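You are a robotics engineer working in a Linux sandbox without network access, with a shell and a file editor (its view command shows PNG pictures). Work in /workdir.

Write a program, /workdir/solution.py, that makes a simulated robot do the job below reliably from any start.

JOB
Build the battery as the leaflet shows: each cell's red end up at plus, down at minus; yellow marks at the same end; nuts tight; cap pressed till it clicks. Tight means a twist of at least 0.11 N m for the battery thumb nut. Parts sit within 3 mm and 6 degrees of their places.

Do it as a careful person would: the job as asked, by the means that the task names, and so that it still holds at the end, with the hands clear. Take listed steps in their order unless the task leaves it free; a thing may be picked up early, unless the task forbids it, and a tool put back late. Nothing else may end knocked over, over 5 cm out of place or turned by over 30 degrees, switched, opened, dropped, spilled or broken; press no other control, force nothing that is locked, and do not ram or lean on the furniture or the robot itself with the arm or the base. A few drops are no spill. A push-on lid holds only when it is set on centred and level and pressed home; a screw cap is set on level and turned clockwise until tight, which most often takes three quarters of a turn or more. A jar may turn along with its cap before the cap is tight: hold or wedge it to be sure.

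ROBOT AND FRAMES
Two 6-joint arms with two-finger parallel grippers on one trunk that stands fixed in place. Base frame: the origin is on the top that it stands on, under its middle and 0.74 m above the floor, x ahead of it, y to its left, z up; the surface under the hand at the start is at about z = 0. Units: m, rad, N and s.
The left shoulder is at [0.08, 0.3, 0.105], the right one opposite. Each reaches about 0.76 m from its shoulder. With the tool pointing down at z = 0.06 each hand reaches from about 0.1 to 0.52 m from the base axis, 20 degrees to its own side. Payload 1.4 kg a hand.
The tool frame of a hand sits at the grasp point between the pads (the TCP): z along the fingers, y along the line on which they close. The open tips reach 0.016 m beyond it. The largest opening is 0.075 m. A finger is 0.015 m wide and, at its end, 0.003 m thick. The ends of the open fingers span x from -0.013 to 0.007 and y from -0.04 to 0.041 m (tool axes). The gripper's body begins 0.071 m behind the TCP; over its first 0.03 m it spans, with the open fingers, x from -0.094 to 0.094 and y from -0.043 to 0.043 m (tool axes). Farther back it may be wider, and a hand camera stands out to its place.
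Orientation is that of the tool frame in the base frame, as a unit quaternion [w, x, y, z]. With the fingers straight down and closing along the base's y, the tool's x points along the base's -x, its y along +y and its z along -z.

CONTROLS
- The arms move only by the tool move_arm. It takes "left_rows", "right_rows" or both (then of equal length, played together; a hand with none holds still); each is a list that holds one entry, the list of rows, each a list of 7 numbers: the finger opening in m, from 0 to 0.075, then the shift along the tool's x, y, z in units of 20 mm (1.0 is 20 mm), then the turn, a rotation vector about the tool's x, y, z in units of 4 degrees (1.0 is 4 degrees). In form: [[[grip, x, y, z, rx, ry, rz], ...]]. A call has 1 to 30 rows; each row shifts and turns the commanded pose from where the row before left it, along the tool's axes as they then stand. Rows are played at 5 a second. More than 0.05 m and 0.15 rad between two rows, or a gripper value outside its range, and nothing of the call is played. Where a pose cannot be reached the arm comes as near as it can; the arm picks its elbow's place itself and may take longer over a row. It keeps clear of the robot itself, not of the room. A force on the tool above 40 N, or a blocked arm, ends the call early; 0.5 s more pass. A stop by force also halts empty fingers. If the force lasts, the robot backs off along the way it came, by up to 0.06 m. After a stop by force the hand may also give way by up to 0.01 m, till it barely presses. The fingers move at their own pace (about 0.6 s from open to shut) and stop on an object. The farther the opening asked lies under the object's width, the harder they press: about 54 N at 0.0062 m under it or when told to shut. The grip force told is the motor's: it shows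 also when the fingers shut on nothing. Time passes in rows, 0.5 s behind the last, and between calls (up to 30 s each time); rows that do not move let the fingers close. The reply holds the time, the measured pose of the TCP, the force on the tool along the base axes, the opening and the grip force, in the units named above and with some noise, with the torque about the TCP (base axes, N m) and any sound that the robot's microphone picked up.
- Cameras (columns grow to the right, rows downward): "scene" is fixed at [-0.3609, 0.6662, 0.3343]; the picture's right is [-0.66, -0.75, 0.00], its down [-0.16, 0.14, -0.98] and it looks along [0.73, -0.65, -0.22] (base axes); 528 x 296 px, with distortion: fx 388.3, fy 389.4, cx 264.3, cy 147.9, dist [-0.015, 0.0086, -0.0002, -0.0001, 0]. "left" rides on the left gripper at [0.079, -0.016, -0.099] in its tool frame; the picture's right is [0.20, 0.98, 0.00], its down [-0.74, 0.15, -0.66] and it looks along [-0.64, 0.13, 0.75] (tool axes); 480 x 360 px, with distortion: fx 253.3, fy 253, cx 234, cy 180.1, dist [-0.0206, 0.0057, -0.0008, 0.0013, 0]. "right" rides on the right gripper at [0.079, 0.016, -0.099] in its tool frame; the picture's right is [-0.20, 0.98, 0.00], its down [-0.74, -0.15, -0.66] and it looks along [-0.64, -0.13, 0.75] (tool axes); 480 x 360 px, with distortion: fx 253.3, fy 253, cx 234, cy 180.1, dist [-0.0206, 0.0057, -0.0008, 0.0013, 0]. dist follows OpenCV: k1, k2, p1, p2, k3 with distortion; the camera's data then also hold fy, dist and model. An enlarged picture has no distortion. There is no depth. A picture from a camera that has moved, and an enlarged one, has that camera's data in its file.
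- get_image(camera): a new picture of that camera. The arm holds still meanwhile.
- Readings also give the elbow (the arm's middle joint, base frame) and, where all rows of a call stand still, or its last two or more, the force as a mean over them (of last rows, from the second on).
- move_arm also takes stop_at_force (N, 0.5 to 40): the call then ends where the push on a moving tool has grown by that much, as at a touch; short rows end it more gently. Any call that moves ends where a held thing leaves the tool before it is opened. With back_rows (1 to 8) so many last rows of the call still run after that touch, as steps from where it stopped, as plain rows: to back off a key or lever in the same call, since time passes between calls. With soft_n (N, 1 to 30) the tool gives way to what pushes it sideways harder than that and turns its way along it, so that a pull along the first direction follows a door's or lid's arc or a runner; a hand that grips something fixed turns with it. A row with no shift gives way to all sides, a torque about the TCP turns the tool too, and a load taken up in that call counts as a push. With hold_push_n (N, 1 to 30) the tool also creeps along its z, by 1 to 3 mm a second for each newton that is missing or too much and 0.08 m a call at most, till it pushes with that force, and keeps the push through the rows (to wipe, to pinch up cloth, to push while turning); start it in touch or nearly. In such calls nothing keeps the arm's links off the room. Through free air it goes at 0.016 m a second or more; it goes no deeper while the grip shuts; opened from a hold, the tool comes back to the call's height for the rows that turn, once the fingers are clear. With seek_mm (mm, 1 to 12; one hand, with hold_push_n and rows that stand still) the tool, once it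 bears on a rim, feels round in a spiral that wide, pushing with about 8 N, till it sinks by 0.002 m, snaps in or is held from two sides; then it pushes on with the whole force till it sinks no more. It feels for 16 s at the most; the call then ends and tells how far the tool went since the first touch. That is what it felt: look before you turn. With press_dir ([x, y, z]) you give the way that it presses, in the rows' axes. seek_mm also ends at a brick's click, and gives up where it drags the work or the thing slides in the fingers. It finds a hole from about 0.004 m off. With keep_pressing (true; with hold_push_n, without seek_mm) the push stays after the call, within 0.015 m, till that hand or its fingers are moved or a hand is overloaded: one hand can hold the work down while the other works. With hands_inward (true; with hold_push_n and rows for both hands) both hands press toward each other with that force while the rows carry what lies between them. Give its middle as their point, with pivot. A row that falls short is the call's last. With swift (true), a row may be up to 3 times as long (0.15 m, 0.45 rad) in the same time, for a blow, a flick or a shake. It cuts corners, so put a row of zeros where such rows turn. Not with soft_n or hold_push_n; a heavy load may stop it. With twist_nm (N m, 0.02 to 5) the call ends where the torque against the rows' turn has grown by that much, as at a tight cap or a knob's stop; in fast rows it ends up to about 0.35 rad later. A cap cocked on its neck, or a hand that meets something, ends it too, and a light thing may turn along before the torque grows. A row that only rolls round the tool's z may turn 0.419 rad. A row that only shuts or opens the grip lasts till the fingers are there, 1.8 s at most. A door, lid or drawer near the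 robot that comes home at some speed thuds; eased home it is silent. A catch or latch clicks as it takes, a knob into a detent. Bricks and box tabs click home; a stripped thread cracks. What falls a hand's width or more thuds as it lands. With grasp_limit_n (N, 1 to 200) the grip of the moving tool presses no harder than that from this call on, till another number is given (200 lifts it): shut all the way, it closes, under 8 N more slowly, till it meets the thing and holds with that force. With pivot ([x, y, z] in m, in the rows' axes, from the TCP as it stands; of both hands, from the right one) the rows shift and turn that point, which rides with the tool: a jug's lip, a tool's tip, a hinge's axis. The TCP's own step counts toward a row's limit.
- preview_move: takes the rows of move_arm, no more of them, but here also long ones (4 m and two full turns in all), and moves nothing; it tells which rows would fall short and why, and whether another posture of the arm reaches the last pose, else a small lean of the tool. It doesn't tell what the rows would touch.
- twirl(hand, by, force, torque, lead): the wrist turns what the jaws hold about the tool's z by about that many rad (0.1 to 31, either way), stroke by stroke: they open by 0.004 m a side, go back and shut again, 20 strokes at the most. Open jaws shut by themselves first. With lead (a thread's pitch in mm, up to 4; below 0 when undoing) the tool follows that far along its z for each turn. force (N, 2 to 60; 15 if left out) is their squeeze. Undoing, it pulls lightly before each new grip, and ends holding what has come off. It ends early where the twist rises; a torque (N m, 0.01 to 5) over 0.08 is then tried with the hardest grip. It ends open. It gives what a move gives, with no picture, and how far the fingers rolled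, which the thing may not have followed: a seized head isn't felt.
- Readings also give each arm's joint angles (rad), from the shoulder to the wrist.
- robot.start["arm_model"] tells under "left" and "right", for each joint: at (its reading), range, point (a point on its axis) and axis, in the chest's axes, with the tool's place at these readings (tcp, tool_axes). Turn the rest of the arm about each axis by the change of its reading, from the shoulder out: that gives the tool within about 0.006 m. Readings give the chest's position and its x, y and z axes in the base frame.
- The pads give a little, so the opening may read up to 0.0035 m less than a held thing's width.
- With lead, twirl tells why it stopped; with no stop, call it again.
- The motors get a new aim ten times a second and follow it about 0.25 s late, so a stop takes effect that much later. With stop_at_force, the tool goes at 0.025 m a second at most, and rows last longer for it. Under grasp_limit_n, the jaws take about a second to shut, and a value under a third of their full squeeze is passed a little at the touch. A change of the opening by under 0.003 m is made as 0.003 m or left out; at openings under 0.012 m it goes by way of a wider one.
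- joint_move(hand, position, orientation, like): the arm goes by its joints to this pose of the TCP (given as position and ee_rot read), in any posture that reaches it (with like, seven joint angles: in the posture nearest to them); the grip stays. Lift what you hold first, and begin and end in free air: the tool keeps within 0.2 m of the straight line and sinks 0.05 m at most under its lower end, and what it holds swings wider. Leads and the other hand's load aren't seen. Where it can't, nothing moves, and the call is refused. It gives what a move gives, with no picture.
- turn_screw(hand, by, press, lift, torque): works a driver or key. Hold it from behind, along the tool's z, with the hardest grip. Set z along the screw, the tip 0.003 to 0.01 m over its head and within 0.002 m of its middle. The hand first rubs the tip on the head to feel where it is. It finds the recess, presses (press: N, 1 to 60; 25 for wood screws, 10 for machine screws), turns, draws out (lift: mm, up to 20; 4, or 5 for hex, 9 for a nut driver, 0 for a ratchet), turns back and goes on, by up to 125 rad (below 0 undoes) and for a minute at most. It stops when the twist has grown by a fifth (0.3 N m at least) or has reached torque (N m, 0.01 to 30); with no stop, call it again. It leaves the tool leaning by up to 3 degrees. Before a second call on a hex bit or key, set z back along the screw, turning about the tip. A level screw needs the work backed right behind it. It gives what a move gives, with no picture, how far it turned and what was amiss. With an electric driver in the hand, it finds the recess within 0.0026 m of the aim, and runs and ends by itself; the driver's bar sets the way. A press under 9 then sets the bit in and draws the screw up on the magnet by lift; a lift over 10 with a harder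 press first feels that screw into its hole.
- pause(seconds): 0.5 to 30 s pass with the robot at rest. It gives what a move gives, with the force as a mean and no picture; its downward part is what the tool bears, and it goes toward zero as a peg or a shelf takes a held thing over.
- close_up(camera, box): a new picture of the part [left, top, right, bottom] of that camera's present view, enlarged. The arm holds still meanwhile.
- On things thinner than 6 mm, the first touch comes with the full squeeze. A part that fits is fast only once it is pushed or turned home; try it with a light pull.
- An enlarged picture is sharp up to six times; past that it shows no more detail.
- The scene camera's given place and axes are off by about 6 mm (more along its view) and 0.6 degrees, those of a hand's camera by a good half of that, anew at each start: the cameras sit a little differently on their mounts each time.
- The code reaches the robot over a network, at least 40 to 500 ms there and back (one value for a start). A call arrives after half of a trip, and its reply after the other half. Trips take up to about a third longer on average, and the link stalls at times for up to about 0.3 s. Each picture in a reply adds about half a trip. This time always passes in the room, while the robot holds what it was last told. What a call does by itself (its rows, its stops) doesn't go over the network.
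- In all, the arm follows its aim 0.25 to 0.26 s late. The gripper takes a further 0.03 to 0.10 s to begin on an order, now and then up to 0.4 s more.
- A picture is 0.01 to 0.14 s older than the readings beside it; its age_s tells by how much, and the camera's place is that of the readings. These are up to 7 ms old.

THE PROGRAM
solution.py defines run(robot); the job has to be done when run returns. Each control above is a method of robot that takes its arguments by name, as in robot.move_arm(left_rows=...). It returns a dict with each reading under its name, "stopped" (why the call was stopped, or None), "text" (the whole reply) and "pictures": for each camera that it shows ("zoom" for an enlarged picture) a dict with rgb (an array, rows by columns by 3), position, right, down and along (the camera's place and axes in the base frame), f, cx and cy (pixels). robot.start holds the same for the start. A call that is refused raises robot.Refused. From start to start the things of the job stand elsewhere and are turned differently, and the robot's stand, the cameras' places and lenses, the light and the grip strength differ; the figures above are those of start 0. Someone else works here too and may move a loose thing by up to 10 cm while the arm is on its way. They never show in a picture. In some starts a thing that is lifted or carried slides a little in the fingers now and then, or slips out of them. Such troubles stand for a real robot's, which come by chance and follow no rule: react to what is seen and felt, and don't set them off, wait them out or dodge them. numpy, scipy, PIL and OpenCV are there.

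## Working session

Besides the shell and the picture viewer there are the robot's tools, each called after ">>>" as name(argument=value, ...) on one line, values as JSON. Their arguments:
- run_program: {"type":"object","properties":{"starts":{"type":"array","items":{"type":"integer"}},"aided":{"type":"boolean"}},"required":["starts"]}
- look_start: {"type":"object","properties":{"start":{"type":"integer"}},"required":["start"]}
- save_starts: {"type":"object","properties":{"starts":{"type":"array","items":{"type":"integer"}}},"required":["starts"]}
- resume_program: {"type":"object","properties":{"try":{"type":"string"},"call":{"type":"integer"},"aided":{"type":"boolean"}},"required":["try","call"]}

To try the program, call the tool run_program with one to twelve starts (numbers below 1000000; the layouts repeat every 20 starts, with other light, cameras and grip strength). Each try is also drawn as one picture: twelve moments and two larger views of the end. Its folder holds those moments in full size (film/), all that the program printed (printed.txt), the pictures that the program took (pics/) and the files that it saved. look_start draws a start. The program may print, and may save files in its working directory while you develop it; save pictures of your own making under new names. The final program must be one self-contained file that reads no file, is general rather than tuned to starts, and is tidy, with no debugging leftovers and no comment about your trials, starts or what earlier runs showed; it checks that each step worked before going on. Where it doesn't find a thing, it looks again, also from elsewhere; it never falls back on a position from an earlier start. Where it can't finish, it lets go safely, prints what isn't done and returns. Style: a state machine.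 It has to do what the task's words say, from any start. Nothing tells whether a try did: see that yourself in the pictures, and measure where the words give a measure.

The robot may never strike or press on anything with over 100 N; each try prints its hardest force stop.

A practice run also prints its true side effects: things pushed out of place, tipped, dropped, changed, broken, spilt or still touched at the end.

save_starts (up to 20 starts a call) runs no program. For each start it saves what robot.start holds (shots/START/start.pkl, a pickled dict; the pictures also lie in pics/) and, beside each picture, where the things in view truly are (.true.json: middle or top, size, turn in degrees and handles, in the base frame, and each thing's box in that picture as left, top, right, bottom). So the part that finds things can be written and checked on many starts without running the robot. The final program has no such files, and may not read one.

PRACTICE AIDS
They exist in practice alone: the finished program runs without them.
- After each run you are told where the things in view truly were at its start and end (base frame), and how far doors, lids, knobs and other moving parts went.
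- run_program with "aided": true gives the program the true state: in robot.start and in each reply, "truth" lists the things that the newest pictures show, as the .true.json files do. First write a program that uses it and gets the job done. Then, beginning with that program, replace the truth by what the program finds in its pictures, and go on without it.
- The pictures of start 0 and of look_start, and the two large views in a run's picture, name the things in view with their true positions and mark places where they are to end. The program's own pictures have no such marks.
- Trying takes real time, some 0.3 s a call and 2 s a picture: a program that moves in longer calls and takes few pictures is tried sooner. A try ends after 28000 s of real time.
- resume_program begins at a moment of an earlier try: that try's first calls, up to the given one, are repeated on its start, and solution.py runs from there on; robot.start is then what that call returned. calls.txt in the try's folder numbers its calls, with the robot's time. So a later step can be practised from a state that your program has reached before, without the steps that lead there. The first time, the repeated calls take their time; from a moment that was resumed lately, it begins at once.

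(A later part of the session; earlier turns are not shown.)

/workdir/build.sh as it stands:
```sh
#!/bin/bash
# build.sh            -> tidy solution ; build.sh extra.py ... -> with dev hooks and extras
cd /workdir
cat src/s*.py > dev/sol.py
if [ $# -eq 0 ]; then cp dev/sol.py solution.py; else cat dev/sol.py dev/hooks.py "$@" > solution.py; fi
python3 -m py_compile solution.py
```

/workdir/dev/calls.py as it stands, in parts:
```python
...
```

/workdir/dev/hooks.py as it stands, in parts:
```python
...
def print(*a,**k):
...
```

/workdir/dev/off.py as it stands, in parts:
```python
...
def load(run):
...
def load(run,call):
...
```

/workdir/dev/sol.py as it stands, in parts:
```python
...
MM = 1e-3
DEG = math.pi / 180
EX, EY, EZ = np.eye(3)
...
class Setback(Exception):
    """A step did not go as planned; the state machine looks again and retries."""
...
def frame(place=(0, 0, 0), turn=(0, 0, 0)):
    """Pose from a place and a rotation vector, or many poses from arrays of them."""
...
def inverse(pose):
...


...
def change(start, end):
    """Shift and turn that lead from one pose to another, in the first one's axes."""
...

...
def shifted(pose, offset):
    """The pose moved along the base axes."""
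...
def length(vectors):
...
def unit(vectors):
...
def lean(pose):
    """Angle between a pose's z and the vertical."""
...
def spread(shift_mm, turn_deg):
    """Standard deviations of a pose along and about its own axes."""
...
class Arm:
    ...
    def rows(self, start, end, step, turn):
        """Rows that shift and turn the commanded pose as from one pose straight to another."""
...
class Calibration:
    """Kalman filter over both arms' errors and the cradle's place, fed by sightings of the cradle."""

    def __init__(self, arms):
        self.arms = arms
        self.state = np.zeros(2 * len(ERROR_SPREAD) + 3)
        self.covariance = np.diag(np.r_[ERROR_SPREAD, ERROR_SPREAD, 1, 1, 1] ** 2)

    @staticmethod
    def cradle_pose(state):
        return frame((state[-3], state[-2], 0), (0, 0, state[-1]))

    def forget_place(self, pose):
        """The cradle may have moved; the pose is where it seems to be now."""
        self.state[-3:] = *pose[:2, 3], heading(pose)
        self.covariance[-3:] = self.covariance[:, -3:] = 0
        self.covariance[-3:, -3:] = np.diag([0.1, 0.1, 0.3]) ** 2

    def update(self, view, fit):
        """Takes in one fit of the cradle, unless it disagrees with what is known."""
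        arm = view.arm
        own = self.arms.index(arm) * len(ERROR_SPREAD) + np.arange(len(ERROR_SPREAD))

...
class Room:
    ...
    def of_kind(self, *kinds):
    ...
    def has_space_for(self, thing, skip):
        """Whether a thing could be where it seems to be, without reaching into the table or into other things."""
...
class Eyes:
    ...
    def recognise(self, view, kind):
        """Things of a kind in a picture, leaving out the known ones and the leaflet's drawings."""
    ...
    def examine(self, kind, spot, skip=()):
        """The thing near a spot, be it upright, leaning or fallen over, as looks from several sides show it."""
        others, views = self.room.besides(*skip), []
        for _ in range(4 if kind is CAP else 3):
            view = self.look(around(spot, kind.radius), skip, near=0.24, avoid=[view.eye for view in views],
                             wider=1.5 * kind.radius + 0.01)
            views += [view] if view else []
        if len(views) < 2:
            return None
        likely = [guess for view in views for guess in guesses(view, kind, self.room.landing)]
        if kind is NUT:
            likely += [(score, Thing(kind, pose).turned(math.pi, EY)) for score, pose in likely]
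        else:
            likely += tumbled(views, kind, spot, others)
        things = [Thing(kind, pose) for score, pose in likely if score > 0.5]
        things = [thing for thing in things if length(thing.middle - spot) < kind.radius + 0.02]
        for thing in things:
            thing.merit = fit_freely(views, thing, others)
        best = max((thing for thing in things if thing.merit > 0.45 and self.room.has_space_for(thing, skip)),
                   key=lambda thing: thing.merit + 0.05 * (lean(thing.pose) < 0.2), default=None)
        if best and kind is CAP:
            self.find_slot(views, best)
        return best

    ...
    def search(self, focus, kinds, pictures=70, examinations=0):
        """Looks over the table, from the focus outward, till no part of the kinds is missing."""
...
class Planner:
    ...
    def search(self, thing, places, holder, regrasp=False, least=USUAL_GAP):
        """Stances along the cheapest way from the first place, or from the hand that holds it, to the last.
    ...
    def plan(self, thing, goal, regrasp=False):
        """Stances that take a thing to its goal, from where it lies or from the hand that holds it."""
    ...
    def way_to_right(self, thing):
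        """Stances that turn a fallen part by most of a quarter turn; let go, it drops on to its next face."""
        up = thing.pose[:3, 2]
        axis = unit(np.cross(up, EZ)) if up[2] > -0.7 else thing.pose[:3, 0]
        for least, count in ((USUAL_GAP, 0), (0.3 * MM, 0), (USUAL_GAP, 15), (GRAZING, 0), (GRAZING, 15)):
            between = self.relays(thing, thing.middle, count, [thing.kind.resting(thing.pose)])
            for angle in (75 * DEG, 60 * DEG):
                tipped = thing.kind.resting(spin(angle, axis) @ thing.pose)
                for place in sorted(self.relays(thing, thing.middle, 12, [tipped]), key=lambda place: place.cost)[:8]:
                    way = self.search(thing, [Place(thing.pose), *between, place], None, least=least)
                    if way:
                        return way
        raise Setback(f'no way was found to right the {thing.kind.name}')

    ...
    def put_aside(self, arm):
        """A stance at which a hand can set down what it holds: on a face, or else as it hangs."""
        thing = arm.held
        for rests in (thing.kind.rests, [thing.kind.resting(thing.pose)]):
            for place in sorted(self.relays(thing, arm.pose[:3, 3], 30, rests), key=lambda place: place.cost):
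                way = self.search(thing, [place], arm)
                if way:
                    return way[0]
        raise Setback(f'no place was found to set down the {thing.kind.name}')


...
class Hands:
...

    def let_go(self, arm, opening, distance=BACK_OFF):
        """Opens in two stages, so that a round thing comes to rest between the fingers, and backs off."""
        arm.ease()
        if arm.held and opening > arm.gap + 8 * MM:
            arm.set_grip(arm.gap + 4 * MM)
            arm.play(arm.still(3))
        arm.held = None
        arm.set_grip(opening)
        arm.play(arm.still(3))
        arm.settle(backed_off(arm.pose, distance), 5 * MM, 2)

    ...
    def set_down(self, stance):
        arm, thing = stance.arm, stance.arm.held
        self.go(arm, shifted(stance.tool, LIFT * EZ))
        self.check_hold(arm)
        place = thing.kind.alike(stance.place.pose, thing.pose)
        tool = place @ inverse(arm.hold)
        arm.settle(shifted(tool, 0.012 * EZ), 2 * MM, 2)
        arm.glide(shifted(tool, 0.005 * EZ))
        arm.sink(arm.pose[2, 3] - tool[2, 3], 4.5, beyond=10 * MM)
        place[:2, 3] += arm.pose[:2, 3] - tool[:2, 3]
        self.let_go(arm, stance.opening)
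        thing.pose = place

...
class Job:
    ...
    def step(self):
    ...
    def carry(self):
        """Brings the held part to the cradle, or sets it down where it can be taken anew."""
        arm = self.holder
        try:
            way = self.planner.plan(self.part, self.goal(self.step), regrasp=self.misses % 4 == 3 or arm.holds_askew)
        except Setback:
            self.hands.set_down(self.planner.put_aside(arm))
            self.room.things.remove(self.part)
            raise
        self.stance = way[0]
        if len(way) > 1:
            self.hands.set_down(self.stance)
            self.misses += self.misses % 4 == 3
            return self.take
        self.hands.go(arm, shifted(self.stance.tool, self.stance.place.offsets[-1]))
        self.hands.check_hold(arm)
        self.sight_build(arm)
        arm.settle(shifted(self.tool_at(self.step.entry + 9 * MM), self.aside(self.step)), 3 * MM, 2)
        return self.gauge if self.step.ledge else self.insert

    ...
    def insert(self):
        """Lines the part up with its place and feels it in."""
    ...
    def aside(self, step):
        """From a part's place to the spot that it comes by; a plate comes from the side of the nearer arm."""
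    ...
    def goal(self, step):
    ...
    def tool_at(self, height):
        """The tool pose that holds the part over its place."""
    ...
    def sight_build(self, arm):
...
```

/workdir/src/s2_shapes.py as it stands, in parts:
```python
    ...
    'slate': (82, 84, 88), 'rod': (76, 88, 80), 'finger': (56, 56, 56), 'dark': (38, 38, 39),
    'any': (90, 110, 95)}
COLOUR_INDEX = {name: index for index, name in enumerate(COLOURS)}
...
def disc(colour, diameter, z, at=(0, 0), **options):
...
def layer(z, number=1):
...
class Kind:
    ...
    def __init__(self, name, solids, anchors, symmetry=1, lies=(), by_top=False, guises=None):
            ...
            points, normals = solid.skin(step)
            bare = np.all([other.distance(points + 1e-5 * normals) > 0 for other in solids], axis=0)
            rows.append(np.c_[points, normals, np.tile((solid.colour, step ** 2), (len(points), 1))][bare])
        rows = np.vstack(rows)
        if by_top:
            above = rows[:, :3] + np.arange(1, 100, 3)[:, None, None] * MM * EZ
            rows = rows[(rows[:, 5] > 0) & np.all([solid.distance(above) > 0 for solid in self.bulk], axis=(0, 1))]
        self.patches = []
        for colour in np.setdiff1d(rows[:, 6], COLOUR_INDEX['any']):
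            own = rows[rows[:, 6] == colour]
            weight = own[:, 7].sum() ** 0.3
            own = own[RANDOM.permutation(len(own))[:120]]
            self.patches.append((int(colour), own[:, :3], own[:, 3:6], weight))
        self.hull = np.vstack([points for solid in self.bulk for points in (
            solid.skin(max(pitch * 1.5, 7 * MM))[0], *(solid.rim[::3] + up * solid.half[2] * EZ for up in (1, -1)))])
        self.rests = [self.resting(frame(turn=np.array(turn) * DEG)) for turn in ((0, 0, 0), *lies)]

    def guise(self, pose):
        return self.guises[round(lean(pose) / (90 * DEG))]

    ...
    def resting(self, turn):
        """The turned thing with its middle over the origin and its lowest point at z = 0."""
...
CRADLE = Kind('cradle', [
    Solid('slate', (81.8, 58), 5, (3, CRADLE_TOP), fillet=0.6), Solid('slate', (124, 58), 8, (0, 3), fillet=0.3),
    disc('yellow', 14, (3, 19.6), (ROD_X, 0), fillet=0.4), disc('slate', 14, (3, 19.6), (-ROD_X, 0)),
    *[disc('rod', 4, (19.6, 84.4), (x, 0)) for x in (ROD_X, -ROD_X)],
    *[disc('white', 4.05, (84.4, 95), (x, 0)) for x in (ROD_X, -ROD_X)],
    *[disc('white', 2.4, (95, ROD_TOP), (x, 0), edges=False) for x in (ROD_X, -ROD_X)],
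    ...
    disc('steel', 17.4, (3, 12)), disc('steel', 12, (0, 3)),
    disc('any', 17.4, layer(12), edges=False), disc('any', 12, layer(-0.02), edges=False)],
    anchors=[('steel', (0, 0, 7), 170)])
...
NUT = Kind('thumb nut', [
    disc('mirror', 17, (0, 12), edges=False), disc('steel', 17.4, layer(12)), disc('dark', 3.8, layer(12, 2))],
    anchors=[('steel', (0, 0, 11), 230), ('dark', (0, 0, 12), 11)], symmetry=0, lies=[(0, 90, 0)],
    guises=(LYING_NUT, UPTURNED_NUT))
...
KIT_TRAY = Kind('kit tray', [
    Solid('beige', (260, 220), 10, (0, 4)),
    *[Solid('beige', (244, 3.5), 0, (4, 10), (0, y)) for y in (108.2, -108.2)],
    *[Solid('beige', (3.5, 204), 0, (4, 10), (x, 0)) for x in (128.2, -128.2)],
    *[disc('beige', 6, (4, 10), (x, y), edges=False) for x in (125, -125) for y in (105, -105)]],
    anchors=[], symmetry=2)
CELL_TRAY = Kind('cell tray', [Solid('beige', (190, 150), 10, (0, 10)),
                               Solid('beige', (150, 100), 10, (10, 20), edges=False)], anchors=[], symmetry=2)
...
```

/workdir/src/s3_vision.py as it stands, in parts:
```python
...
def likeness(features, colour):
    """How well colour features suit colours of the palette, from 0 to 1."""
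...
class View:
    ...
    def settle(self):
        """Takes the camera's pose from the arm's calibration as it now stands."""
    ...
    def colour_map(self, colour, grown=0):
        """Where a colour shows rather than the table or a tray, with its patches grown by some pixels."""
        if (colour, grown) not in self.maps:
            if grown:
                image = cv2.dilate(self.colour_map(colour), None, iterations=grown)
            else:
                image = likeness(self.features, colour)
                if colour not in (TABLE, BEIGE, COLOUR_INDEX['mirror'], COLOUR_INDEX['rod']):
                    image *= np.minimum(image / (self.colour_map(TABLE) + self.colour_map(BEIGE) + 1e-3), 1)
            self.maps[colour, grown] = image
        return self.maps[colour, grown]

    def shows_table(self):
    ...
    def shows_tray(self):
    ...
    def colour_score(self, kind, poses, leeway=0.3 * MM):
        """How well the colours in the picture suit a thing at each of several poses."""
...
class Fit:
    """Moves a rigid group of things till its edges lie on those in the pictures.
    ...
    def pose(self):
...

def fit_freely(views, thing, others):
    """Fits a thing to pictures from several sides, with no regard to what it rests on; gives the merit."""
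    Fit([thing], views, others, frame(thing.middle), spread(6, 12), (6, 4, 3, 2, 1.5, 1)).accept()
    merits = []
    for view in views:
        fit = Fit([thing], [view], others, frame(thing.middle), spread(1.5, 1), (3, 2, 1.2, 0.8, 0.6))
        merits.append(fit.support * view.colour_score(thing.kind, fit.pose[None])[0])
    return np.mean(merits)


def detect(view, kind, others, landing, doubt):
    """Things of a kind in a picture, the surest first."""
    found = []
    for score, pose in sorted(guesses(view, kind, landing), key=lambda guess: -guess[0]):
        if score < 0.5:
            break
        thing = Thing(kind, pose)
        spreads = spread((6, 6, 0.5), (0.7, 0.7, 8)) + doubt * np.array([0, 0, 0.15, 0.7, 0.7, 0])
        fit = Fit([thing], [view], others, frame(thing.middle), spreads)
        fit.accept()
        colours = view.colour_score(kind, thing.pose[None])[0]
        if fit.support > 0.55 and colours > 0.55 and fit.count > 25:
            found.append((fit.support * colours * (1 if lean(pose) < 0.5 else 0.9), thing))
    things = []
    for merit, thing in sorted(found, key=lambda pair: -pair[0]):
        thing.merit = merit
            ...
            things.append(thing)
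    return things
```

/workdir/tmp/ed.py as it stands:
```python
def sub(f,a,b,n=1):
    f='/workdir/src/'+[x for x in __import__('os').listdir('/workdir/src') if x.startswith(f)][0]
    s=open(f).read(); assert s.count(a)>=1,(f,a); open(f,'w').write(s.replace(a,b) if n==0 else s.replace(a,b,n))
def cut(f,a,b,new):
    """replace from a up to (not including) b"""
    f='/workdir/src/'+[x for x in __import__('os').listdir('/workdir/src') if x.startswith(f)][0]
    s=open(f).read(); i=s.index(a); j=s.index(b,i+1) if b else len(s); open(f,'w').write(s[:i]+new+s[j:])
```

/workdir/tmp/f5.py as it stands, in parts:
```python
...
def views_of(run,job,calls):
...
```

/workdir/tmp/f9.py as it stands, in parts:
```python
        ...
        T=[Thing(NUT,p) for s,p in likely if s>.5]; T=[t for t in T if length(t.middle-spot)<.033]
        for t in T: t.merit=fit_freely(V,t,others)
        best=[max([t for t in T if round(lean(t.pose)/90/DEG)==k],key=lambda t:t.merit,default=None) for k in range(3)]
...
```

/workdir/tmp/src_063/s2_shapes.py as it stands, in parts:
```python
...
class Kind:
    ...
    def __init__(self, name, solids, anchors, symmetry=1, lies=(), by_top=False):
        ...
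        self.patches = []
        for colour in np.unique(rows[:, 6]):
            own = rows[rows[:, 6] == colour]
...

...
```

View /workdir/tmp/a.png

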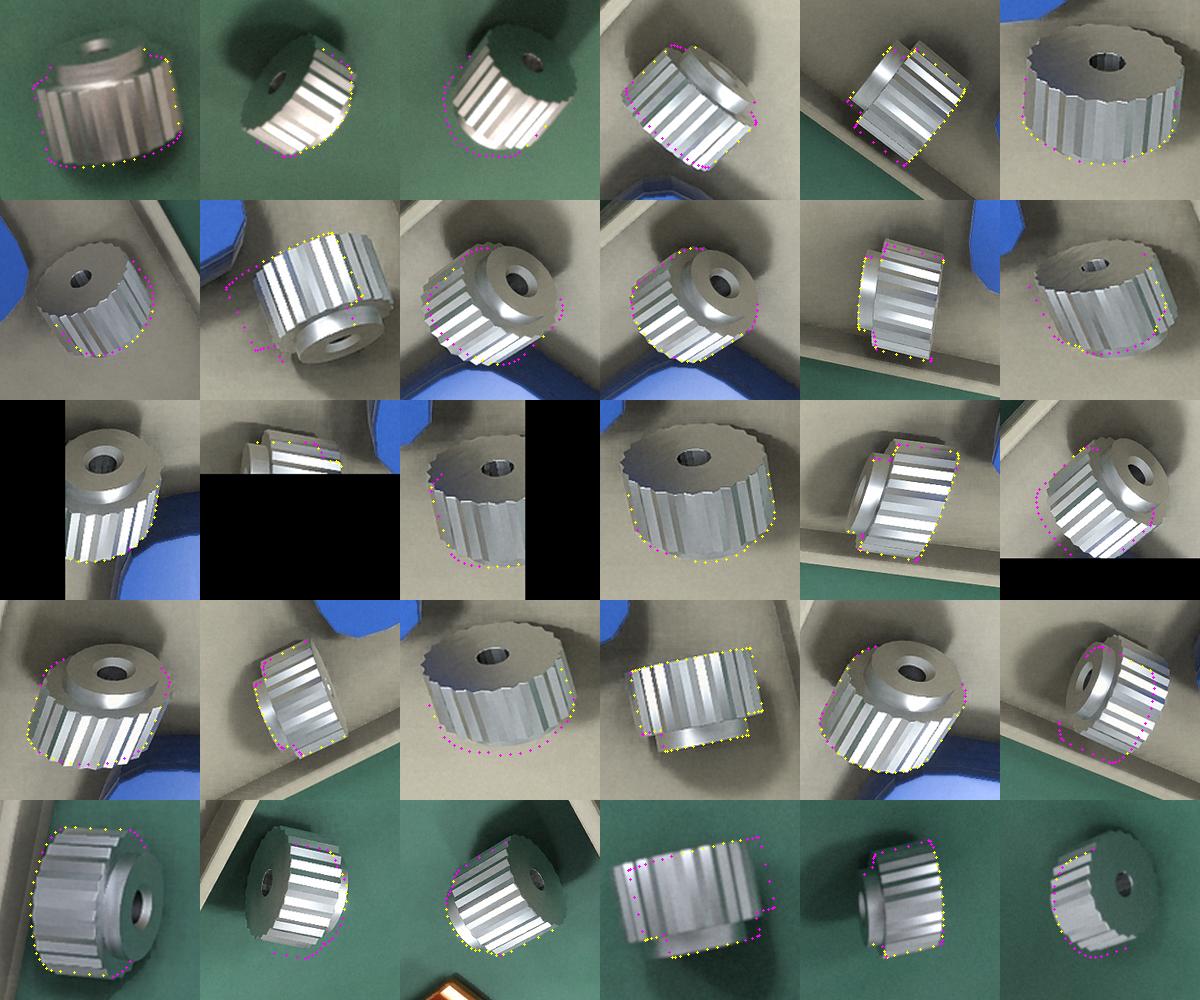

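```bash
cd /workdir && cat > tmp/e5.py <<'E'
from ed import *
sub('s2',"'any': (90, 110, 95)}","'ground': (90, 110, 95)}")
sub('s2',"disc('any', 17.4, layer(12), edges=False), disc('any', 12, layer(-0.02), edges=False)]","disc('ground', 17.4, layer(12), edges=False), disc('ground', 12, layer(-0.02), edges=False)]")
sub('s2',"        for colour in np.setdiff1d(rows[:, 6], COLOUR_INDEX['any']):","        for colour in np.unique(rows[:, 6]):")
sub('s2',"return self.guises[round(lean(pose) / (90 * DEG))]","return self.guises[np.searchsorted((68 * DEG, 112 * DEG), lean(pose))]")
sub('s3','''            else:
                image = likeness(self.features, colour)''','''            elif colour == COLOUR_INDEX['ground']:
                image = np.float32(0.25) * (self.shows_table() | self.shows_tray())
            else:
                image = likeness(self.features, colour)''')
sub('s5','''        best = max((thing for thing in things if thing.merit > 0.45 and self.room.has_space_for(thing, skip)),
                   key=lambda thing: thing.merit + 0.05 * (lean(thing.pose) < 0.2), default=None)''','''        best = max((thing for thing in things if thing.merit > 0.4 and self.room.has_space_for(thing, skip)),
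                   key=lambda thing: thing.merit, default=None)''')
sub('s6','''        up = thing.pose[:3, 2]
        axis = unit(np.cross(up, EZ)) if up[2] > -0.7 else thing.pose[:3, 0]
''','''        up = thing.pose[:3, 2]
        axis = unit(np.cross(up, EZ)) if up[2] > -0.9 else thing.pose[:3, thing.kind.high[:2].argmax()]
''')
sub('s6','''        for rests in (thing.kind.rests, [thing.kind.resting(thing.pose)]):''','''        for rests in (None, thing.kind.rests, [thing.kind.resting(thing.pose)]):''')
sub('s7','''        tool = place @ inverse(arm.hold)
''','''        tool = place @ inverse(arm.hold)
        self.check_stance(stance, tool)
''')
sub('s7','''    def let_go(self''','''    @staticmethod
    def check_stance(stance, tool):
        """A stance was found to be free for a certain hold; if that has changed by much, a new plan is needed."""
        if np.any(length(change(stance.tool, tool).reshape(2, 3)) > (0.015, 15 * DEG)):
            raise Setback(f'the {stance.arm.held.kind.name} has slid in the fingers')

    def let_go(self''')
sub('s8','''        self.sight_build(arm)
        arm.settle(shifted(self.tool_at(self.step.entry + 9 * MM), self.aside(self.step)), 3 * MM, 2)''','''        self.sight_build(arm)
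        self.hands.check_stance(self.stance, self.tool_at(self.step.release))
        arm.settle(shifted(self.tool_at(self.step.entry + 9 * MM), self.aside(self.step)), 3 * MM, 2)''')
E
cd tmp && python3 e5.py && cd .. && ./build.sh dev/drop.py && python3 tmp/f9.py
cat > tmp/f10.py <<'E'
import sys; sys.path.insert(0,'/workdir/tmp')
from f5 import *
import os,re
for run in sys.argv[1:]:
    L=open(f'/workdir/runs/{run}/dev.txt').read(); a=int(re.search(r'take_stock #(\d+)',L)[1]); b=int(re.search(r'choose_part #(\d+)',L)[1])
    log=pickle.load(open(f'/workdir/runs/{run}/log.pkl','rb')); calls=[k for k in range(a+1,b+1) if log[k][0]=='close_up']
    job=load(run,b); nuts=job.room.of_kind(NUT); job.room.things=[t for t in job.room.things if t.kind in (CRADLE,KIT_TRAY,CELL_TRAY)]; out=[]
    for c,v in zip(calls,views_of(run,job,calls)):
        for t in job.eyes.recognise(v,NUT): out.append((c,round(float(t.merit),2),round(lean(t.pose)/DEG),round(min([length(t.middle-n.middle) for n in nuts],default=1)/MM)))
    print(run,len(calls),out)
E
python3 tmp/f10.py 063_start133 063_start134 063_start135 063_start137 063_start138 063_start139 066_start2 066_start3 066_start7
```

```text
066_start2 [141, 143, 145] 180 [(0.71, 9.3, 4), (0.38, 11.7, 91), (0.84, 10.6, 178)]
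066_start2 [533, 535, 537] 90 [(0.17, 7.9, 23), (0.37, 11.7, 79), (0.2, 10.0, 144)]
066_start2 [568, 570, 572] 0 [(0.57, 5.8, 1), (0.28, 8.2, 77), (0.41, 7.7, 179)]
066_start2 [669, 671, 674] 180 [(0.42, 17.5, 5), (0.29, 21.3, 95), (0.48, 17.7, 172)]
066_start2 [683, 685, 687] 180 [(0.5, 17.4, 1), (0.34, 20.0, 90), (0.54, 19.1, 178)]
066_start3 [139, 141, 143] 31 [(0.73, 12.3, 30), (0.26, 14.1, 92), (0.56, 12.9, 158)]
066_start3 [391, 394, 396] 0 [(0.61, 5.9, 1), (0.41, 8.1, 81), (0.48, 7.4, 178)]
066_start3 [481, 483, 485] 0 [(0.66, 6.9, 0), (0.37, 12.6, 109), (0.51, 8.6, 179)]
066_start7 [163, 165, 166] 0 [(0.53, 9.8, 0), (0.41, 15.8, 93), (0.5, 11.8, 179)]
066_start7 [429, 431, 433] 0 [(0.63, 7.5, 1), (0.37, 13.1, 89), (0.56, 9.1, 178)]
066_start7 [455, 457, 459] 90 [(0.25, 8.3, 29), (0.63, 13.6, 89), (0.26, 9.6, 139)]
066_start7 [478, 481, 483] 90 [(0.26, 11.3, 32), (0.31, 13.8, 97), (0.28, 13.4, 142)]
066_start7 [485, 487, 489] 90 [(0.29, 12.5, 41), (0.55, 14.3, 93), (0.3, 14.1, 139)]
066_start7 [505, 507, 509] 90 [(0.27, 7.1, 6), (0.43, 12.5, 83), (0.28, 8.5, 176)]
066_start7 [510, 512, 514] 90 [(0.25, 12.0, 23), (0.51, 14.4, 86), (0.26, 12.2, 139)]
066_start7 [607, 609, 611] 90 [(0.27, 11.3, 26), (0.6, 14.2, 90), (0.27, 13.8, 141)]
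066_start7 [630, 632, 634] 0 [(0.63, 3.8, 2), (0.32, 8.4, 107), (0.51, 5.5, 178)]
066_start7 [675, 677, 679] 90 [(0.24, 11.2, 21), (0.62, 15.3, 91), (0.28, 14.7, 143)]
066_start7 [826, 829, 831] 90 [(0.19, 10.7, 25), (0.38, 12.7, 73), (0.16, 7.3, 155)]
066_start7 [864, 866, 868] 0 [(0.6, 5.8, 0), (0.34, 13.4, 97), (0.51, 7.6, 179)]
066_start11 [146, 148, 151] 180 [(0.76, 8.9, 2), (0.28, 13.1, 74), (0.86, 10.1, 179)]
066_start11 [555, 558, 561] 180 [(0.6, 7.1, 13), (0.42, 9.2, 78), (0.87, 7.6, 179)]
066_start11 [588, 590, 592] 90 [(0.16, 8.6, 31), (0.72, 13.4, 96), (0.17, 10.4, 148)]
066_start11 [618, 620, 622] 0 [(0.73, 8.6, 2), (0.28, 12.0, 112), (0.57, 10.6, 178)]
066_start11 [727, 729, 732] 0 [(0.62, 5.3, 3), (0.37, 8.6, 77), (0.47, 6.5, 178)]
063_start133 24 [(73, 1.0, 1, 1), (78, 0.93, 0, 0), (106, 1.0, 1, 2), (106, 0.81, 1, 95), (107, 0.71, 0, 96)]
063_start134 31 [(77, 0.85, 1, 1), (79, 0.88, 1, 1), (82, 0.89, 0, 0), (92, 0.37, 0, 18), (105, 1.0, 1, 89), (105, 0.89, 1, 2), (107, 0.87, 1, 2), (120, 0.97, 1, 1), (128, 0.92, 1, 89), (128, 0.7, 1, 1)]
063_start135 26 [(104, 1.0, 1, 1), (106, 1.0, 0, 1), (110, 1.0, 1, 2), (112, 0.91, 0, 1), (112, 0.9, 1, 1), (113, 0.76, 0, 1)]
063_start137 19 [(100, 1.0, 1, 1), (100, 0.93, 1, 0), (101, 0.99, 0, 1), (102, 1.0, 1, 1)]
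063_start138 39 [(79, 0.89, 1, 1), (79, 0.89, 1, 1), (80, 0.93, 1, 1), (82, 1.0, 1, 1), (82, 0.91, 0, 1), (84, 0.9, 0, 0), (85, 0.98, 1, 1), (96, 0.94, 1, 1), (98, 0.93, 1, 1), (111, 0.76, 1, 6), (111, 0.34, 89, 110), (123, 0.92, 0, 3), (123, 0.91, 1, 3), (123, 0.42, 90, 56), (141, 0.86, 0, 2), (143, 0.98, 0, 2)]
063_start139 36 [(75, 0.97, 1, 1), (77, 0.95, 0, 1), (78, 1.0, 0, 1), (93, 1.0, 1, 2), (95, 0.85, 0, 1), (115, 1.0, 1, 2), (115, 1.0, 1, 2), (117, 0.95, 0, 4), (117, 0.88, 0, 1), (125, 0.83, 1, 2), (134, 0.94, 1, 2), (136, 1.0, 1, 4)]
066_start2 24 [(90, 0.95, 1, 1), (96, 0.97, 0, 0), (108, 0.92, 1, 3), (116, 1.0, 1, 1), (116, 1.0, 1, 1), (117, 1.0, 0, 1)]
066_start3 26 [(79, 0.98, 1, 4), (100, 0.92, 1, 1), (101, 0.88, 0, 0), (107, 0.91, 1, 2), (109, 0.96, 0, 1)]
066_start7 28 [(96, 0.98, 1, 1), (98, 1.0, 0, 0), (101, 1.0, 1, 2), (124, 0.94, 0, 2), (124, 0.66, 1, 1), (125, 0.55, 0, 0)]
```

```bash
cd /workdir && cat > tmp/e5.py <<'E'
from ed import *
cut('s3','def fit_freely','def detect','''def fit_from_all_sides(views, thing, others):
    """Fits a thing to several pictures, as it rests or else tilted; gives the merit."""
    results = []
    for tilt, worth in ((1, 1.0), (12, 0.95)):
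        whole = Fit([thing], views, others, frame(thing.middle), spread(6, (tilt, tilt, 12)), (6, 4, 3, 2, 1.5, 1))
        fits = [Fit(whole.moved, [view], others, frame(thing.middle), spread(1.5, 1), (3, 2, 1.2, 0.8, 0.6))
                for view in views]
        merits = [fit.support * view.colour_score(thing.kind, fit.pose[None])[0] for fit, view in zip(fits, views)]
        results.append((worth * np.mean(merits), whole.pose))
    merit, thing.pose = max(results, key=lambda result: result[0])
    return merit


''')
sub('s5','fit_freely(','fit_from_all_sides(')
E
cd tmp && python3 e5.py && cd .. && ./build.sh dev/drop.py && sed -i 's/fit_freely/fit_from_all_sides/' tmp/f9.py tmp/f6.py && time python3 tmp/f9.py
```

```text
066_start2 [141, 143, 145] 180 [(0.69, 9.1, 1), (0.36, 11.7, 91), (0.85, 10.6, 179)]
066_start2 [533, 535, 537] 90 [(0.16, 7.9, 23), (0.47, 11.7, 90), (0.19, 10.0, 144)]
066_start2 [568, 570, 572] 0 [(0.57, 5.8, 0), (0.33, 8.9, 91), (0.41, 7.7, 180)]
066_start2 [669, 671, 674] 180 [(0.43, 16.2, 1), (0.28, 21.3, 95), (0.52, 17.4, 179)]
066_start2 [683, 685, 687] 180 [(0.5, 17.4, 0), (0.31, 20.0, 90), (0.54, 19.1, 179)]
066_start3 [139, 141, 143] 31 [(0.7, 12.3, 30), (0.32, 15.5, 90), (0.53, 12.9, 158)]
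066_start3 [391, 394, 396] 0 [(0.61, 5.9, 0), (0.39, 8.1, 81), (0.49, 7.4, 179)]
066_start3 [481, 483, 485] 0 [(0.66, 6.9, 0), (0.34, 12.6, 109), (0.51, 8.6, 180)]
066_start7 [163, 165, 166] 0 [(0.53, 9.8, 0), (0.53, 16.1, 90), (0.5, 11.8, 180)]
066_start7 [429, 431, 433] 0 [(0.63, 7.5, 0), (0.38, 11.7, 89), (0.54, 9.3, 180)]
066_start7 [455, 457, 459] 90 [(0.24, 8.3, 29), (0.63, 13.6, 89), (0.25, 9.6, 139)]
066_start7 [478, 481, 483] 90 [(0.24, 11.7, 1), (0.31, 14.7, 89), (0.27, 13.4, 142)]
066_start7 [485, 487, 489] 90 [(0.28, 12.5, 41), (0.56, 14.1, 90), (0.29, 14.1, 139)]
066_start7 [505, 507, 509] 90 [(0.27, 8.9, 2), (0.48, 12.5, 88), (0.3, 10.4, 179)]
066_start7 [510, 512, 514] 90 [(0.27, 8.4, 1), (0.54, 14.4, 88), (0.26, 12.2, 139)]
066_start7 [607, 609, 611] 90 [(0.26, 11.2, 1), (0.59, 14.2, 90), (0.27, 12.1, 179)]
066_start7 [630, 632, 634] 0 [(0.62, 3.8, 0), (0.39, 6.6, 90), (0.52, 5.4, 180)]
066_start7 [675, 677, 679] 90 [(0.25, 11.7, 1), (0.62, 15.3, 92), (0.26, 14.7, 143)]
066_start7 [826, 829, 831] 90 [(0.18, 10.7, 25), (0.38, 12.4, 90), (0.17, 7.0, 179)]
066_start7 [864, 866, 868] 0 [(0.6, 5.8, 0), (0.34, 11.4, 89), (0.5, 7.7, 180)]
066_start11 [146, 148, 151] 180 [(0.75, 8.9, 1), (0.26, 13.1, 74), (0.86, 10.1, 180)]
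066_start11 [555, 558, 561] 180 [(0.65, 6.6, 1), (0.4, 9.2, 78), (0.87, 7.6, 180)]
066_start11 [588, 590, 592] 90 [(0.15, 11.0, 3), (0.74, 12.1, 90), (0.16, 10.4, 148)]
066_start11 [618, 620, 622] 0 [(0.72, 8.6, 1), (0.41, 10.4, 89), (0.57, 10.6, 179)]
066_start11 [727, 729, 732] 0 [(0.61, 5.3, 1), (0.38, 8.1, 91), (0.47, 6.5, 180)]
real	1m10.762s
user	1m10.225s
sys	0m0.808s
```

```bash
cd /workdir && grep -n -B8 -A6 "kept from its goal" runs/066_start2/dev.txt | cut -c1-160 | head -40; python3 dev/calls.py 066_start2 444 462 | cut -c1-130
```

```text
114-   #443 examined [170.0, -143.0, 10.0] thumb nut 0.47 at [167.0, -148.0, 6.0] lean 1
115-   stock cradle(284,209,48)0.79 tray(313,-69,5)0.00 tray(285,408,10)0.00 cell(323,410,39)0.83 cell(321,468,39)0.86 cell(265,350,39)0.86 cell(325,352,39)0.57
116-take #443 t717 r391 
117-   plan thumb nut l1(17,-15) l0(27,26)
118-   #448 refit nut 0.00 n41 [4.2, 7.5, -1.1] [5.0, -36.0, -0.1] wide
119-  !! Setback: the thumb nut is no longer where it was
120-recover #449 t740 r406 
121-choose_part #450 t743 r406 thumb nut 1
122:  !! Setback: the left arm was kept from its goal
123-recover #452 t744 r408 
124-choose_part #453 t745 r408 thumb nut 1
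125:  !! Setback: the left arm was kept from its goal
126-recover #454 t746 r408 
127-choose_part #455 t747 r409 thumb nut 1
128-   #462 examined [221.0, -107.0, 4.0] None
129-   #466 examined [170.0, -143.0, 10.0] thumb nut 0.54 at [168.0, -147.0, 4.0] lean 175
130-   stock cradle(284,209,48)0.79 tray(313,-69,5)0.00 tray(285,408,10)0.00 cell(323,410,39)0.83 cell(321,468,39)0.86 cell(265,350,39)0.86 cell(325,352,39)0.57
131-right #466 t767 r427 
444 l 2 136.7 435.1 217.2 g29.9 F 0.1 0.3 0.8 T -0.01 j 0.005 
445 r 17 214.6 -297.5 217.4 g50.1 F -0.2 0.7 -0.2 T 0.02 j -0.003 
446 l 30 244.1 -19.3 123.7 g29.9 F 1.7 -4.9 1.1 T 0.04 j -1.005 
447 l 9 142.1 -164.5 67.8 g29.9 F 0.1 3.6 -1.2 T -0.02 j -0.852 
448 close_up []
449 close_up []
450 l 4 143.1 -167.1 89.1 g29.9 F 0.0 2.5 -1.2 T -0.01 j -0.853 
451 close_up []
452 l 7 146.1 -166.0 88.5 g29.9 F -0.2 1.9 -1.2 T 0.03 j -0.864 
453 l 1 145.8 -168.4 91.8 g29.9 F 1.6 -11.6 2.3 T 0.0 j -0.864 
454 l 8 168.0 -159.9 103.9 g29.9 F -2.5 6.8 -4.2 T 0.04 j -0.852 
455 l 1 167.7 -156.3 106.9 g29.9 F 0.4 -3.7 1.6 T -0.02 j -0.846 
456 close_up []
457 l 11 154.7 -132.9 147.3 g29.9 F 0.7 -0.2 0.0 T -0.03 j 0.503 
458 close_up []
459 l 9 269.7 -72.8 184.1 g29.9 F 1.0 -2.0 2.1 T 0.02 j -0.88 
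460 close_up []
461 l 10 227.2 -163.3 170.8 g29.9 F 0.1 0.0 -0.4 T 0.01 j -1.939 
462 close_up []
```

```bash
cd /workdir && cat > tmp/e5.py <<'E'
from ed import *
sub('s5','thing.merit > 0.4 and self.room','thing.merit > 0.37 and self.room')
sub('s8','''            self.misses += self.misses % 4 == 3
            return self.take
''','''            self.misses += keeps_missing
            return self.examine if keeps_missing else self.take
''')
sub('s8','''        arm = self.holder
        try:
            way = self.planner.plan(self.part, self.goal(self.step), regrasp=self.misses % 4 == 3 or arm.holds_askew)''','''        arm, keeps_missing = self.holder, self.misses % 4 == 3
        try:
            way = self.planner.plan(self.part, self.goal(self.step), regrasp=keeps_missing or arm.holds_askew)''')
E
cd tmp && python3 e5.py && cd .. && ./build.sh /dev/null && cp -r src tmp/src_067
```

```text
(no output)
```

>>> run_program(starts=[141,142,144,145,147,148,156])

```text
start 141: the program ran to its end; ended at 2497 s after 1729 calls; force stops 0; side effects: none; picture: runs/067_start141/film.png
truly, at the start (base frame, m): cell cradle middle [0.322, 0.08, 0.048], turned -144.0 degrees; round cell middle [0.272, 0.402, 0.039], turned -90.0 degrees; round cell middle [0.332, 0.403, 0.039], turned -90.0 degrees; round cell middle [0.206, 0.351, 0.035], turned 69.0 degrees; round cell middle [0.332, 0.345, 0.039], turned -90.0 degrees; round cell middle [0.245, 0.237, 0.035], turned 125.0 degrees; round cell middle [0.332, 0.287, 0.039], turned -90.0 degrees; link bar middle [0.254, -0.294, 0.005], turned 79.0 degrees; link bar middle [0.272, -0.231, 0.009], turned -20.0 degrees; top holder middle [0.27, -0.09, 0.011], turned -89.0 degrees; terminal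 block middle [0.319, -0.22, 0.015], turned -170.0 degrees; battery cover middle [0.36, -0.089, 0.009], turned -89.0 degrees; battery thumb nut middle [0.38, -0.186, 0.01], turned -89.0 degrees; battery thumb nut middle [0.426, -0.261, 0.006], turned -143.0 degrees; dust cap middle [0.399, -0.218, 0.011], turned -100.0 degrees; cell tray middle [0.294, 0.345, 0.01], turned -90.0 degrees
truly, at the end (base frame, m): cell cradle middle [0.306, 0.101, 0.048], turned -173.0 degrees; round cell middle [0.283, 0.086, 0.039], turned 58.0 degrees; round cell middle [0.332, 0.092, 0.039], turned 34.0 degrees; round cell middle [0.307, 0.089, 0.039], turned 130.0 degrees; round cell middle [0.305, 0.113, 0.039], turned -50.0 degrees; top holder middle [0.306, 0.101, 0.074], turned -173.0 degrees; battery cover middle [0.306, 0.101, 0.086], turned -173.0 degrees; battery thumb nut middle [0.255, 0.095, 0.096], turned 149.0 degrees; battery thumb nut middle [0.358, 0.108, 0.096], turned -179.0 degrees; dust cap middle [0.284, 0.098, 0.098], turned -173.0 degrees; cell tray middle [0.293, 0.345, 0.01], turned -90.0 degrees; battery kit tray middle [0.303, -0.14, 0.005], turned -89.0 degrees; battery leaflet middle [0.536, 0.125, 0.133], turned -92.0 degrees
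The battery is built.
2 setbacks

start 142: the program ran to its end; ended at 2260 s after 1614 calls; force stops 0; side effects: none; picture: runs/067_start142/film.png
truly, at the start (base frame, m): cell cradle middle [0.284, 0.196, 0.048], turned 99.0 degrees; round cell middle [0.233, 0.413, 0.039], turned -27.0 degrees; round cell middle [0.332, 0.453, 0.039], turned -90.0 degrees; round cell middle [0.207, 0.36, 0.035], turned 134.0 degrees; round cell middle [0.332, 0.395, 0.039], turned -90.0 degrees; round cell middle [0.272, 0.338, 0.039], turned -90.0 degrees; round cell middle [0.332, 0.338, 0.039], turned -90.0 degrees; link bar middle [0.131, -0.076, 0.005], turned 81.0 degrees; link bar middle [0.279, -0.181, 0.009], turned 2.0 degrees; top holder middle [0.264, -0.036, 0.011], turned -84.0 degrees; terminal block middle [0.324, -0.128, 0.015], turned -84.0 degrees; battery cover middle [0.353, -0.026, 0.009], turned -84.0 degrees; battery thumb nut middle [0.382, -0.122, 0.01], turned -84.0 degrees; battery thumb nut middle [0.387, -0.169, 0.01], turned -84.0 degrees; dust cap middle [0.268, -0.129, 0.011], turned -13.0 degrees; battery kit tray middle [0.301, -0.082, 0.005], turned -84.0 degrees
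truly, at the end (base frame, m): cell cradle middle [0.267, 0.205, 0.048], turned 84.0 degrees; round cell middle [0.257, 0.231, 0.039], turned -121.0 degrees; round cell middle [0.282, 0.228, 0.039], turned -152.0 degrees; round cell middle [0.252, 0.181, 0.039], turned -31.0 degrees; round cell middle [0.277, 0.178, 0.039], turned -135.0 degrees; round cell middle [0.254, 0.206, 0.039], turned -130.0 degrees; top holder middle [0.267, 0.205, 0.074], turned 84.0 degrees; battery cover middle [0.267, 0.205, 0.086], turned 85.0 degrees; battery thumb nut middle [0.272, 0.257, 0.096], turned -56.0 degrees; battery thumb nut middle [0.262, 0.153, 0.096], turned -112.0 degrees; dust cap middle [0.269, 0.227, 0.098], turned -96.0 degrees; cell tray middle [0.294, 0.395, 0.01], turned -90.0 degrees; battery kit tray middle [0.301, -0.082, 0.005], turned -84.0 degrees
The battery is built.
3 setbacks

start 144: the program ran to its end; ended at 1292 s after 1058 calls; force stops 0; side effects: none; picture: runs/067_start144/film.png
truly, at the start (base frame, m): cell cradle middle [0.272, 0.072, 0.048], turned -156.0 degrees; round cell middle [0.257, 0.405, 0.039], turned -91.0 degrees; round cell middle [0.291, 0.4, 0.039], turned 87.0 degrees; round cell middle [0.255, 0.347, 0.039], turned -91.0 degrees; round cell middle [0.296, 0.362, 0.039], turned -38.0 degrees; round cell middle [0.254, 0.29, 0.039], turned -91.0 degrees; round cell middle [0.314, 0.288, 0.039], turned -91.0 degrees; link bar middle [0.423, -0.269, 0.005], turned -103.0 degrees; top holder middle [0.251, -0.068, 0.011], turned -93.0 degrees; battery cover middle [0.362, -0.08, 0.009], turned -90.0 degrees; battery thumb nut middle [0.425, -0.207, 0.006], turned -102.0 degrees; battery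 thumb nut middle [0.368, -0.224, 0.01], turned 138.0 degrees; battery leaflet middle [0.507, 0.238, 0.133], turned -83.0 degrees; cell tray middle [0.277, 0.347, 0.01], turned -91.0 degrees; battery kit tray middle [0.304, -0.13, 0.005], turned -90.0 degrees
truly, at the end (base frame, m): cell cradle middle [0.25, 0.079, 0.048], turned -163.0 degrees; round cell middle [0.223, 0.083, 0.039], turned -86.0 degrees; round cell middle [0.23, 0.059, 0.039], turned -84.0 degrees; round cell middle [0.278, 0.074, 0.039], turned 12.0 degrees; round cell middle [0.254, 0.066, 0.039], turned -55.0 degrees; round cell middle [0.247, 0.09, 0.039], turned -54.0 degrees; top holder middle [0.25, 0.078, 0.074], turned -163.0 degrees; terminal block middle [0.229, 0.072, 0.088], turned -162.0 degrees; battery cover middle [0.25, 0.079, 0.086], turned -163.0 degrees; battery thumb nut middle [0.201, 0.063, 0.1], turned -78.0 degrees; cell tray middle [0.277, 0.347, 0.01], turned -91.0 degrees; battery kit tray middle [0.304, -0.13, 0.005], turned -90.0 degrees; battery leaflet middle [0.507, 0.238, 0.133], turned -83.0 degrees
CRASH
7 setbacks

start 145: the program ran to its end; ended at 2755 s after 1719 calls; force stops 0; side effects: none; picture: runs/067_start145/film.png
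truly, at the start (base frame, m): cell cradle middle [0.295, 0.123, 0.048], turned -22.0 degrees; round cell middle [0.238, 0.408, 0.039], turned 106.0 degrees; round cell middle [0.348, 0.384, 0.039], turned 123.0 degrees; round cell middle [0.242, 0.343, 0.039], turned 129.0 degrees; round cell middle [0.332, 0.345, 0.039], turned -90.0 degrees; round cell middle [0.248, 0.298, 0.039], turned -112.0 degrees; round cell middle [0.332, 0.288, 0.039], turned -90.0 degrees; link bar middle [0.142, -0.229, 0.005], turned 21.0 degrees; link bar middle [0.268, -0.198, 0.009], turned -90.0 degrees; top holder middle [0.272, -0.08, 0.011], turned -90.0 degrees; terminal block middle [0.322, -0.178, 0.015], turned -90.0 degrees; battery cover middle [0.362, -0.08, 0.009], turned -90.0 degrees; battery thumb nut middle [0.38, -0.178, 0.01], turned -90.0 degrees; battery thumb nut middle [0.419, -0.265, 0.008], turned 15.0 degrees; dust cap middle [0.382, -0.229, 0.011], turned 81.0 degrees; cell tray middle [0.294, 0.345, 0.01], turned -90.0 degrees
truly, at the end (base frame, m): cell cradle middle [0.294, 0.124, 0.048], turned -36.0 degrees; round cell middle [0.321, 0.119, 0.039], turned 163.0 degrees; round cell middle [0.266, 0.128, 0.039], turned 155.0 degrees; round cell middle [0.281, 0.148, 0.039], turned 132.0 degrees; round cell middle [0.301, 0.134, 0.039], turned -86.0 degrees; top holder middle [0.294, 0.124, 0.074], turned -36.0 degrees; battery cover middle [0.294, 0.124, 0.086], turned -36.0 degrees; battery thumb nut middle [0.336, 0.093, 0.096], turned -1.0 degrees; battery thumb nut middle [0.252, 0.155, 0.096], turned 123.0 degrees; dust cap middle [0.312, 0.111, 0.098], turned -36.0 degrees; cell tray middle [0.294, 0.345, 0.01], turned -90.0 degrees;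 battery kit tray middle [0.304, -0.13, 0.005], turned -90.0 degrees; battery leaflet middle [0.558, 0.165, 0.133], turned -96.0 degrees
The battery is built.
2 setbacks

start 147: the program ran to its end; ended at 2425 s after 1801 calls; force stops 0; side effects: none; picture: runs/067_start147/film.png
truly, at the start (base frame, m): cell cradle middle [0.294, 0.104, 0.048], turned 150.0 degrees; round cell middle [0.3, 0.407, 0.039], turned -92.0 degrees; round cell middle [0.36, 0.405, 0.039], turned -92.0 degrees; round cell middle [0.298, 0.349, 0.039], turned -92.0 degrees; round cell middle [0.358, 0.348, 0.039], turned -92.0 degrees; round cell middle [0.316, 0.275, 0.039], turned 166.0 degrees; round cell middle [0.356, 0.29, 0.039], turned -92.0 degrees; link bar middle [0.264, -0.204, 0.009], turned -84.0 degrees; top holder middle [0.256, -0.086, 0.011], turned -84.0 degrees; terminal block middle [0.316, -0.178, 0.015], turned -84.0 degrees; battery cover middle [0.345, -0.077, 0.009], turned -84.0 degrees; battery thumb nut middle [0.37, -0.265, 0.006], turned 72.0 degrees; battery thumb nut middle [0.339, -0.225, 0.01], turned -150.0 degrees; dust cap middle [0.42, -0.203, 0.007], turned -166.0 degrees; cell tray middle [0.32, 0.349, 0.01], turned -92.0 degrees; battery leaflet middle [0.554, 0.191, 0.133], turned -88.0 degrees
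truly, at the end (base frame, m): cell cradle middle [0.286, 0.119, 0.048], turned 95.0 degrees; round cell middle [0.271, 0.142, 0.039], turned -119.0 degrees; round cell middle [0.296, 0.144, 0.039], turned -83.0 degrees; round cell middle [0.275, 0.093, 0.039], turned -12.0 degrees; round cell middle [0.3, 0.095, 0.039], turned -55.0 degrees; round cell middle [0.298, 0.12, 0.039], turned 3.0 degrees; top holder middle [0.286, 0.119, 0.074], turned 94.0 degrees; battery cover middle [0.286, 0.119, 0.086], turned 94.0 degrees; battery thumb nut middle [0.29, 0.067, 0.096], turned 11.0 degrees; battery thumb nut middle [0.281, 0.171, 0.096], turned 95.0 degrees; dust cap middle [0.284, 0.141, 0.098], turned 94.0 degrees; cell tray middle [0.32, 0.349, 0.01], turned -92.0 degrees; battery kit tray middle [0.295, -0.135, 0.005], turned -85.0 degrees; battery leaflet middle [0.554, 0.191, 0.133], turned -88.0 degrees
The battery is built.
4 setbacks

start 148: the program ran to its end; ended at 2351 s after 1708 calls; force stops 0; side effects: none; picture: runs/067_start148/film.png
truly, at the start (base frame, m): cell cradle middle [0.247, 0.135, 0.048], turned 155.0 degrees; round cell middle [0.2, 0.389, 0.039], turned -12.0 degrees; round cell middle [0.276, 0.427, 0.04], turned 127.0 degrees; round cell middle [0.222, 0.345, 0.039], turned -90.0 degrees; round cell middle [0.282, 0.345, 0.039], turned -90.0 degrees; round cell middle [0.192, 0.305, 0.039], turned 133.0 degrees; round cell middle [0.282, 0.287, 0.039], turned -90.0 degrees; link bar middle [0.218, -0.198, 0.009], turned -90.0 degrees; top holder middle [0.222, -0.08, 0.011], turned -90.0 degrees; terminal block middle [0.272, -0.178, 0.015], turned -90.0 degrees; battery cover middle [0.312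, -0.08, 0.009], turned -90.0 degrees; battery thumb nut middle [0.35, -0.175, 0.01], turned 71.0 degrees; battery thumb nut middle [0.303, -0.213, 0.01], turned 99.0 degrees; cell tray middle [0.244, 0.345, 0.01], turned -90.0 degrees; battery leaflet middle [0.535, 0.137, 0.133], turned -90.0 degrees; battery kit tray middle [0.254, -0.13, 0.005], turned -90.0 degrees
truly, at the end (base frame, m): cell cradle middle [0.245, 0.137, 0.048], turned 141.0 degrees; round cell middle [0.218, 0.143, 0.039], turned -93.0 degrees; round cell middle [0.233, 0.162, 0.039], turned -133.0 degrees; round cell middle [0.272, 0.131, 0.039], turned -64.0 degrees; round cell middle [0.253, 0.147, 0.039], turned 108.0 degrees; top holder middle [0.246, 0.137, 0.074], turned 141.0 degrees; battery cover middle [0.245, 0.137, 0.086], turned 141.0 degrees; battery thumb nut middle [0.205, 0.169, 0.096], turned -165.0 degrees; battery thumb nut middle [0.286, 0.104, 0.096], turned 27.0 degrees; dust cap middle [0.228, 0.151, 0.098], turned 141.0 degrees; cell tray middle [0.245, 0.347, 0.01], turned -90.0 degrees; battery kit tray middle [0.254, -0.13, 0.005], turned -90.0 degrees; battery leaflet middle [0.535, 0.137, 0.133], turned -90.0 degrees
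The battery is built.
0 setbacks

start 156: the program ran to its end; ended at 2316 s after 1661 calls; force stops 0; side effects: none; picture: runs/067_start156/film.png
truly, at the start (base frame, m): cell cradle middle [0.332, -0.186, 0.048], turned 170.0 degrees; round cell middle [0.12, -0.018, 0.039], turned -45.0 degrees; round cell middle [0.161, -0.059, 0.039], turned -45.0 degrees; round cell middle [0.201, -0.099, 0.039], turned -45.0 degrees; round cell middle [0.244, -0.057, 0.039], turned -45.0 degrees; link bar middle [0.396, -0.606, 0.005], turned 90.0 degrees; link bar middle [0.445, -0.424, 0.009], turned -13.0 degrees; top holder middle [0.461, -0.359, 0.011], turned -45.0 degrees; terminal block middle [0.609, -0.378, 0.015], turned 52.0 degrees; battery cover middle [0.525, -0.296, 0.009], turned -45.0 degrees; battery thumb nut middle [0.668, -0.349, 0.006], turned 92.0 degrees; battery thumb nut middle [0.637, -0.288, 0.006], turned 170.0 degrees; dust cap middle [0.44, -0.256, 0.007], turned -45.0 degrees; battery kit tray middle [0.519, -0.372, 0.005], turned -45.0 degrees; battery leaflet middle [0.53, -0.034, 0.133], turned -38.0 degrees; cell tray middle [0.176, -0.043, 0.01], turned -45.0 degrees
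truly, at the end (base frame, m): cell cradle middle [0.331, -0.185, 0.048], turned 157.0 degrees; round cell middle [0.303, -0.187, 0.039], turned -132.0 degrees; round cell middle [0.313, -0.164, 0.039], turned -101.0 degrees; round cell middle [0.349, -0.206, 0.039], turned -153.0 degrees; round cell middle [0.326, -0.196, 0.039], turned -65.0 degrees; top holder middle [0.331, -0.184, 0.074], turned 157.0 degrees; battery cover middle [0.331, -0.184, 0.086], turned 157.0 degrees; battery thumb nut middle [0.379, -0.205, 0.096], turned 159.0 degrees; battery thumb nut middle [0.283, -0.164, 0.096], turned -148.0 degrees; dust cap middle [0.311, -0.176, 0.098], turned 156.0 degrees; cell tray middle [0.176, -0.043, 0.01], turned -45.0 degrees; battery kit tray middle [0.519, -0.372, 0.005], turned -45.0 degrees; battery leaflet middle [0.53, -0.034, 0.133], turned -38.0 degrees
The battery is built.
4 setbacks
```

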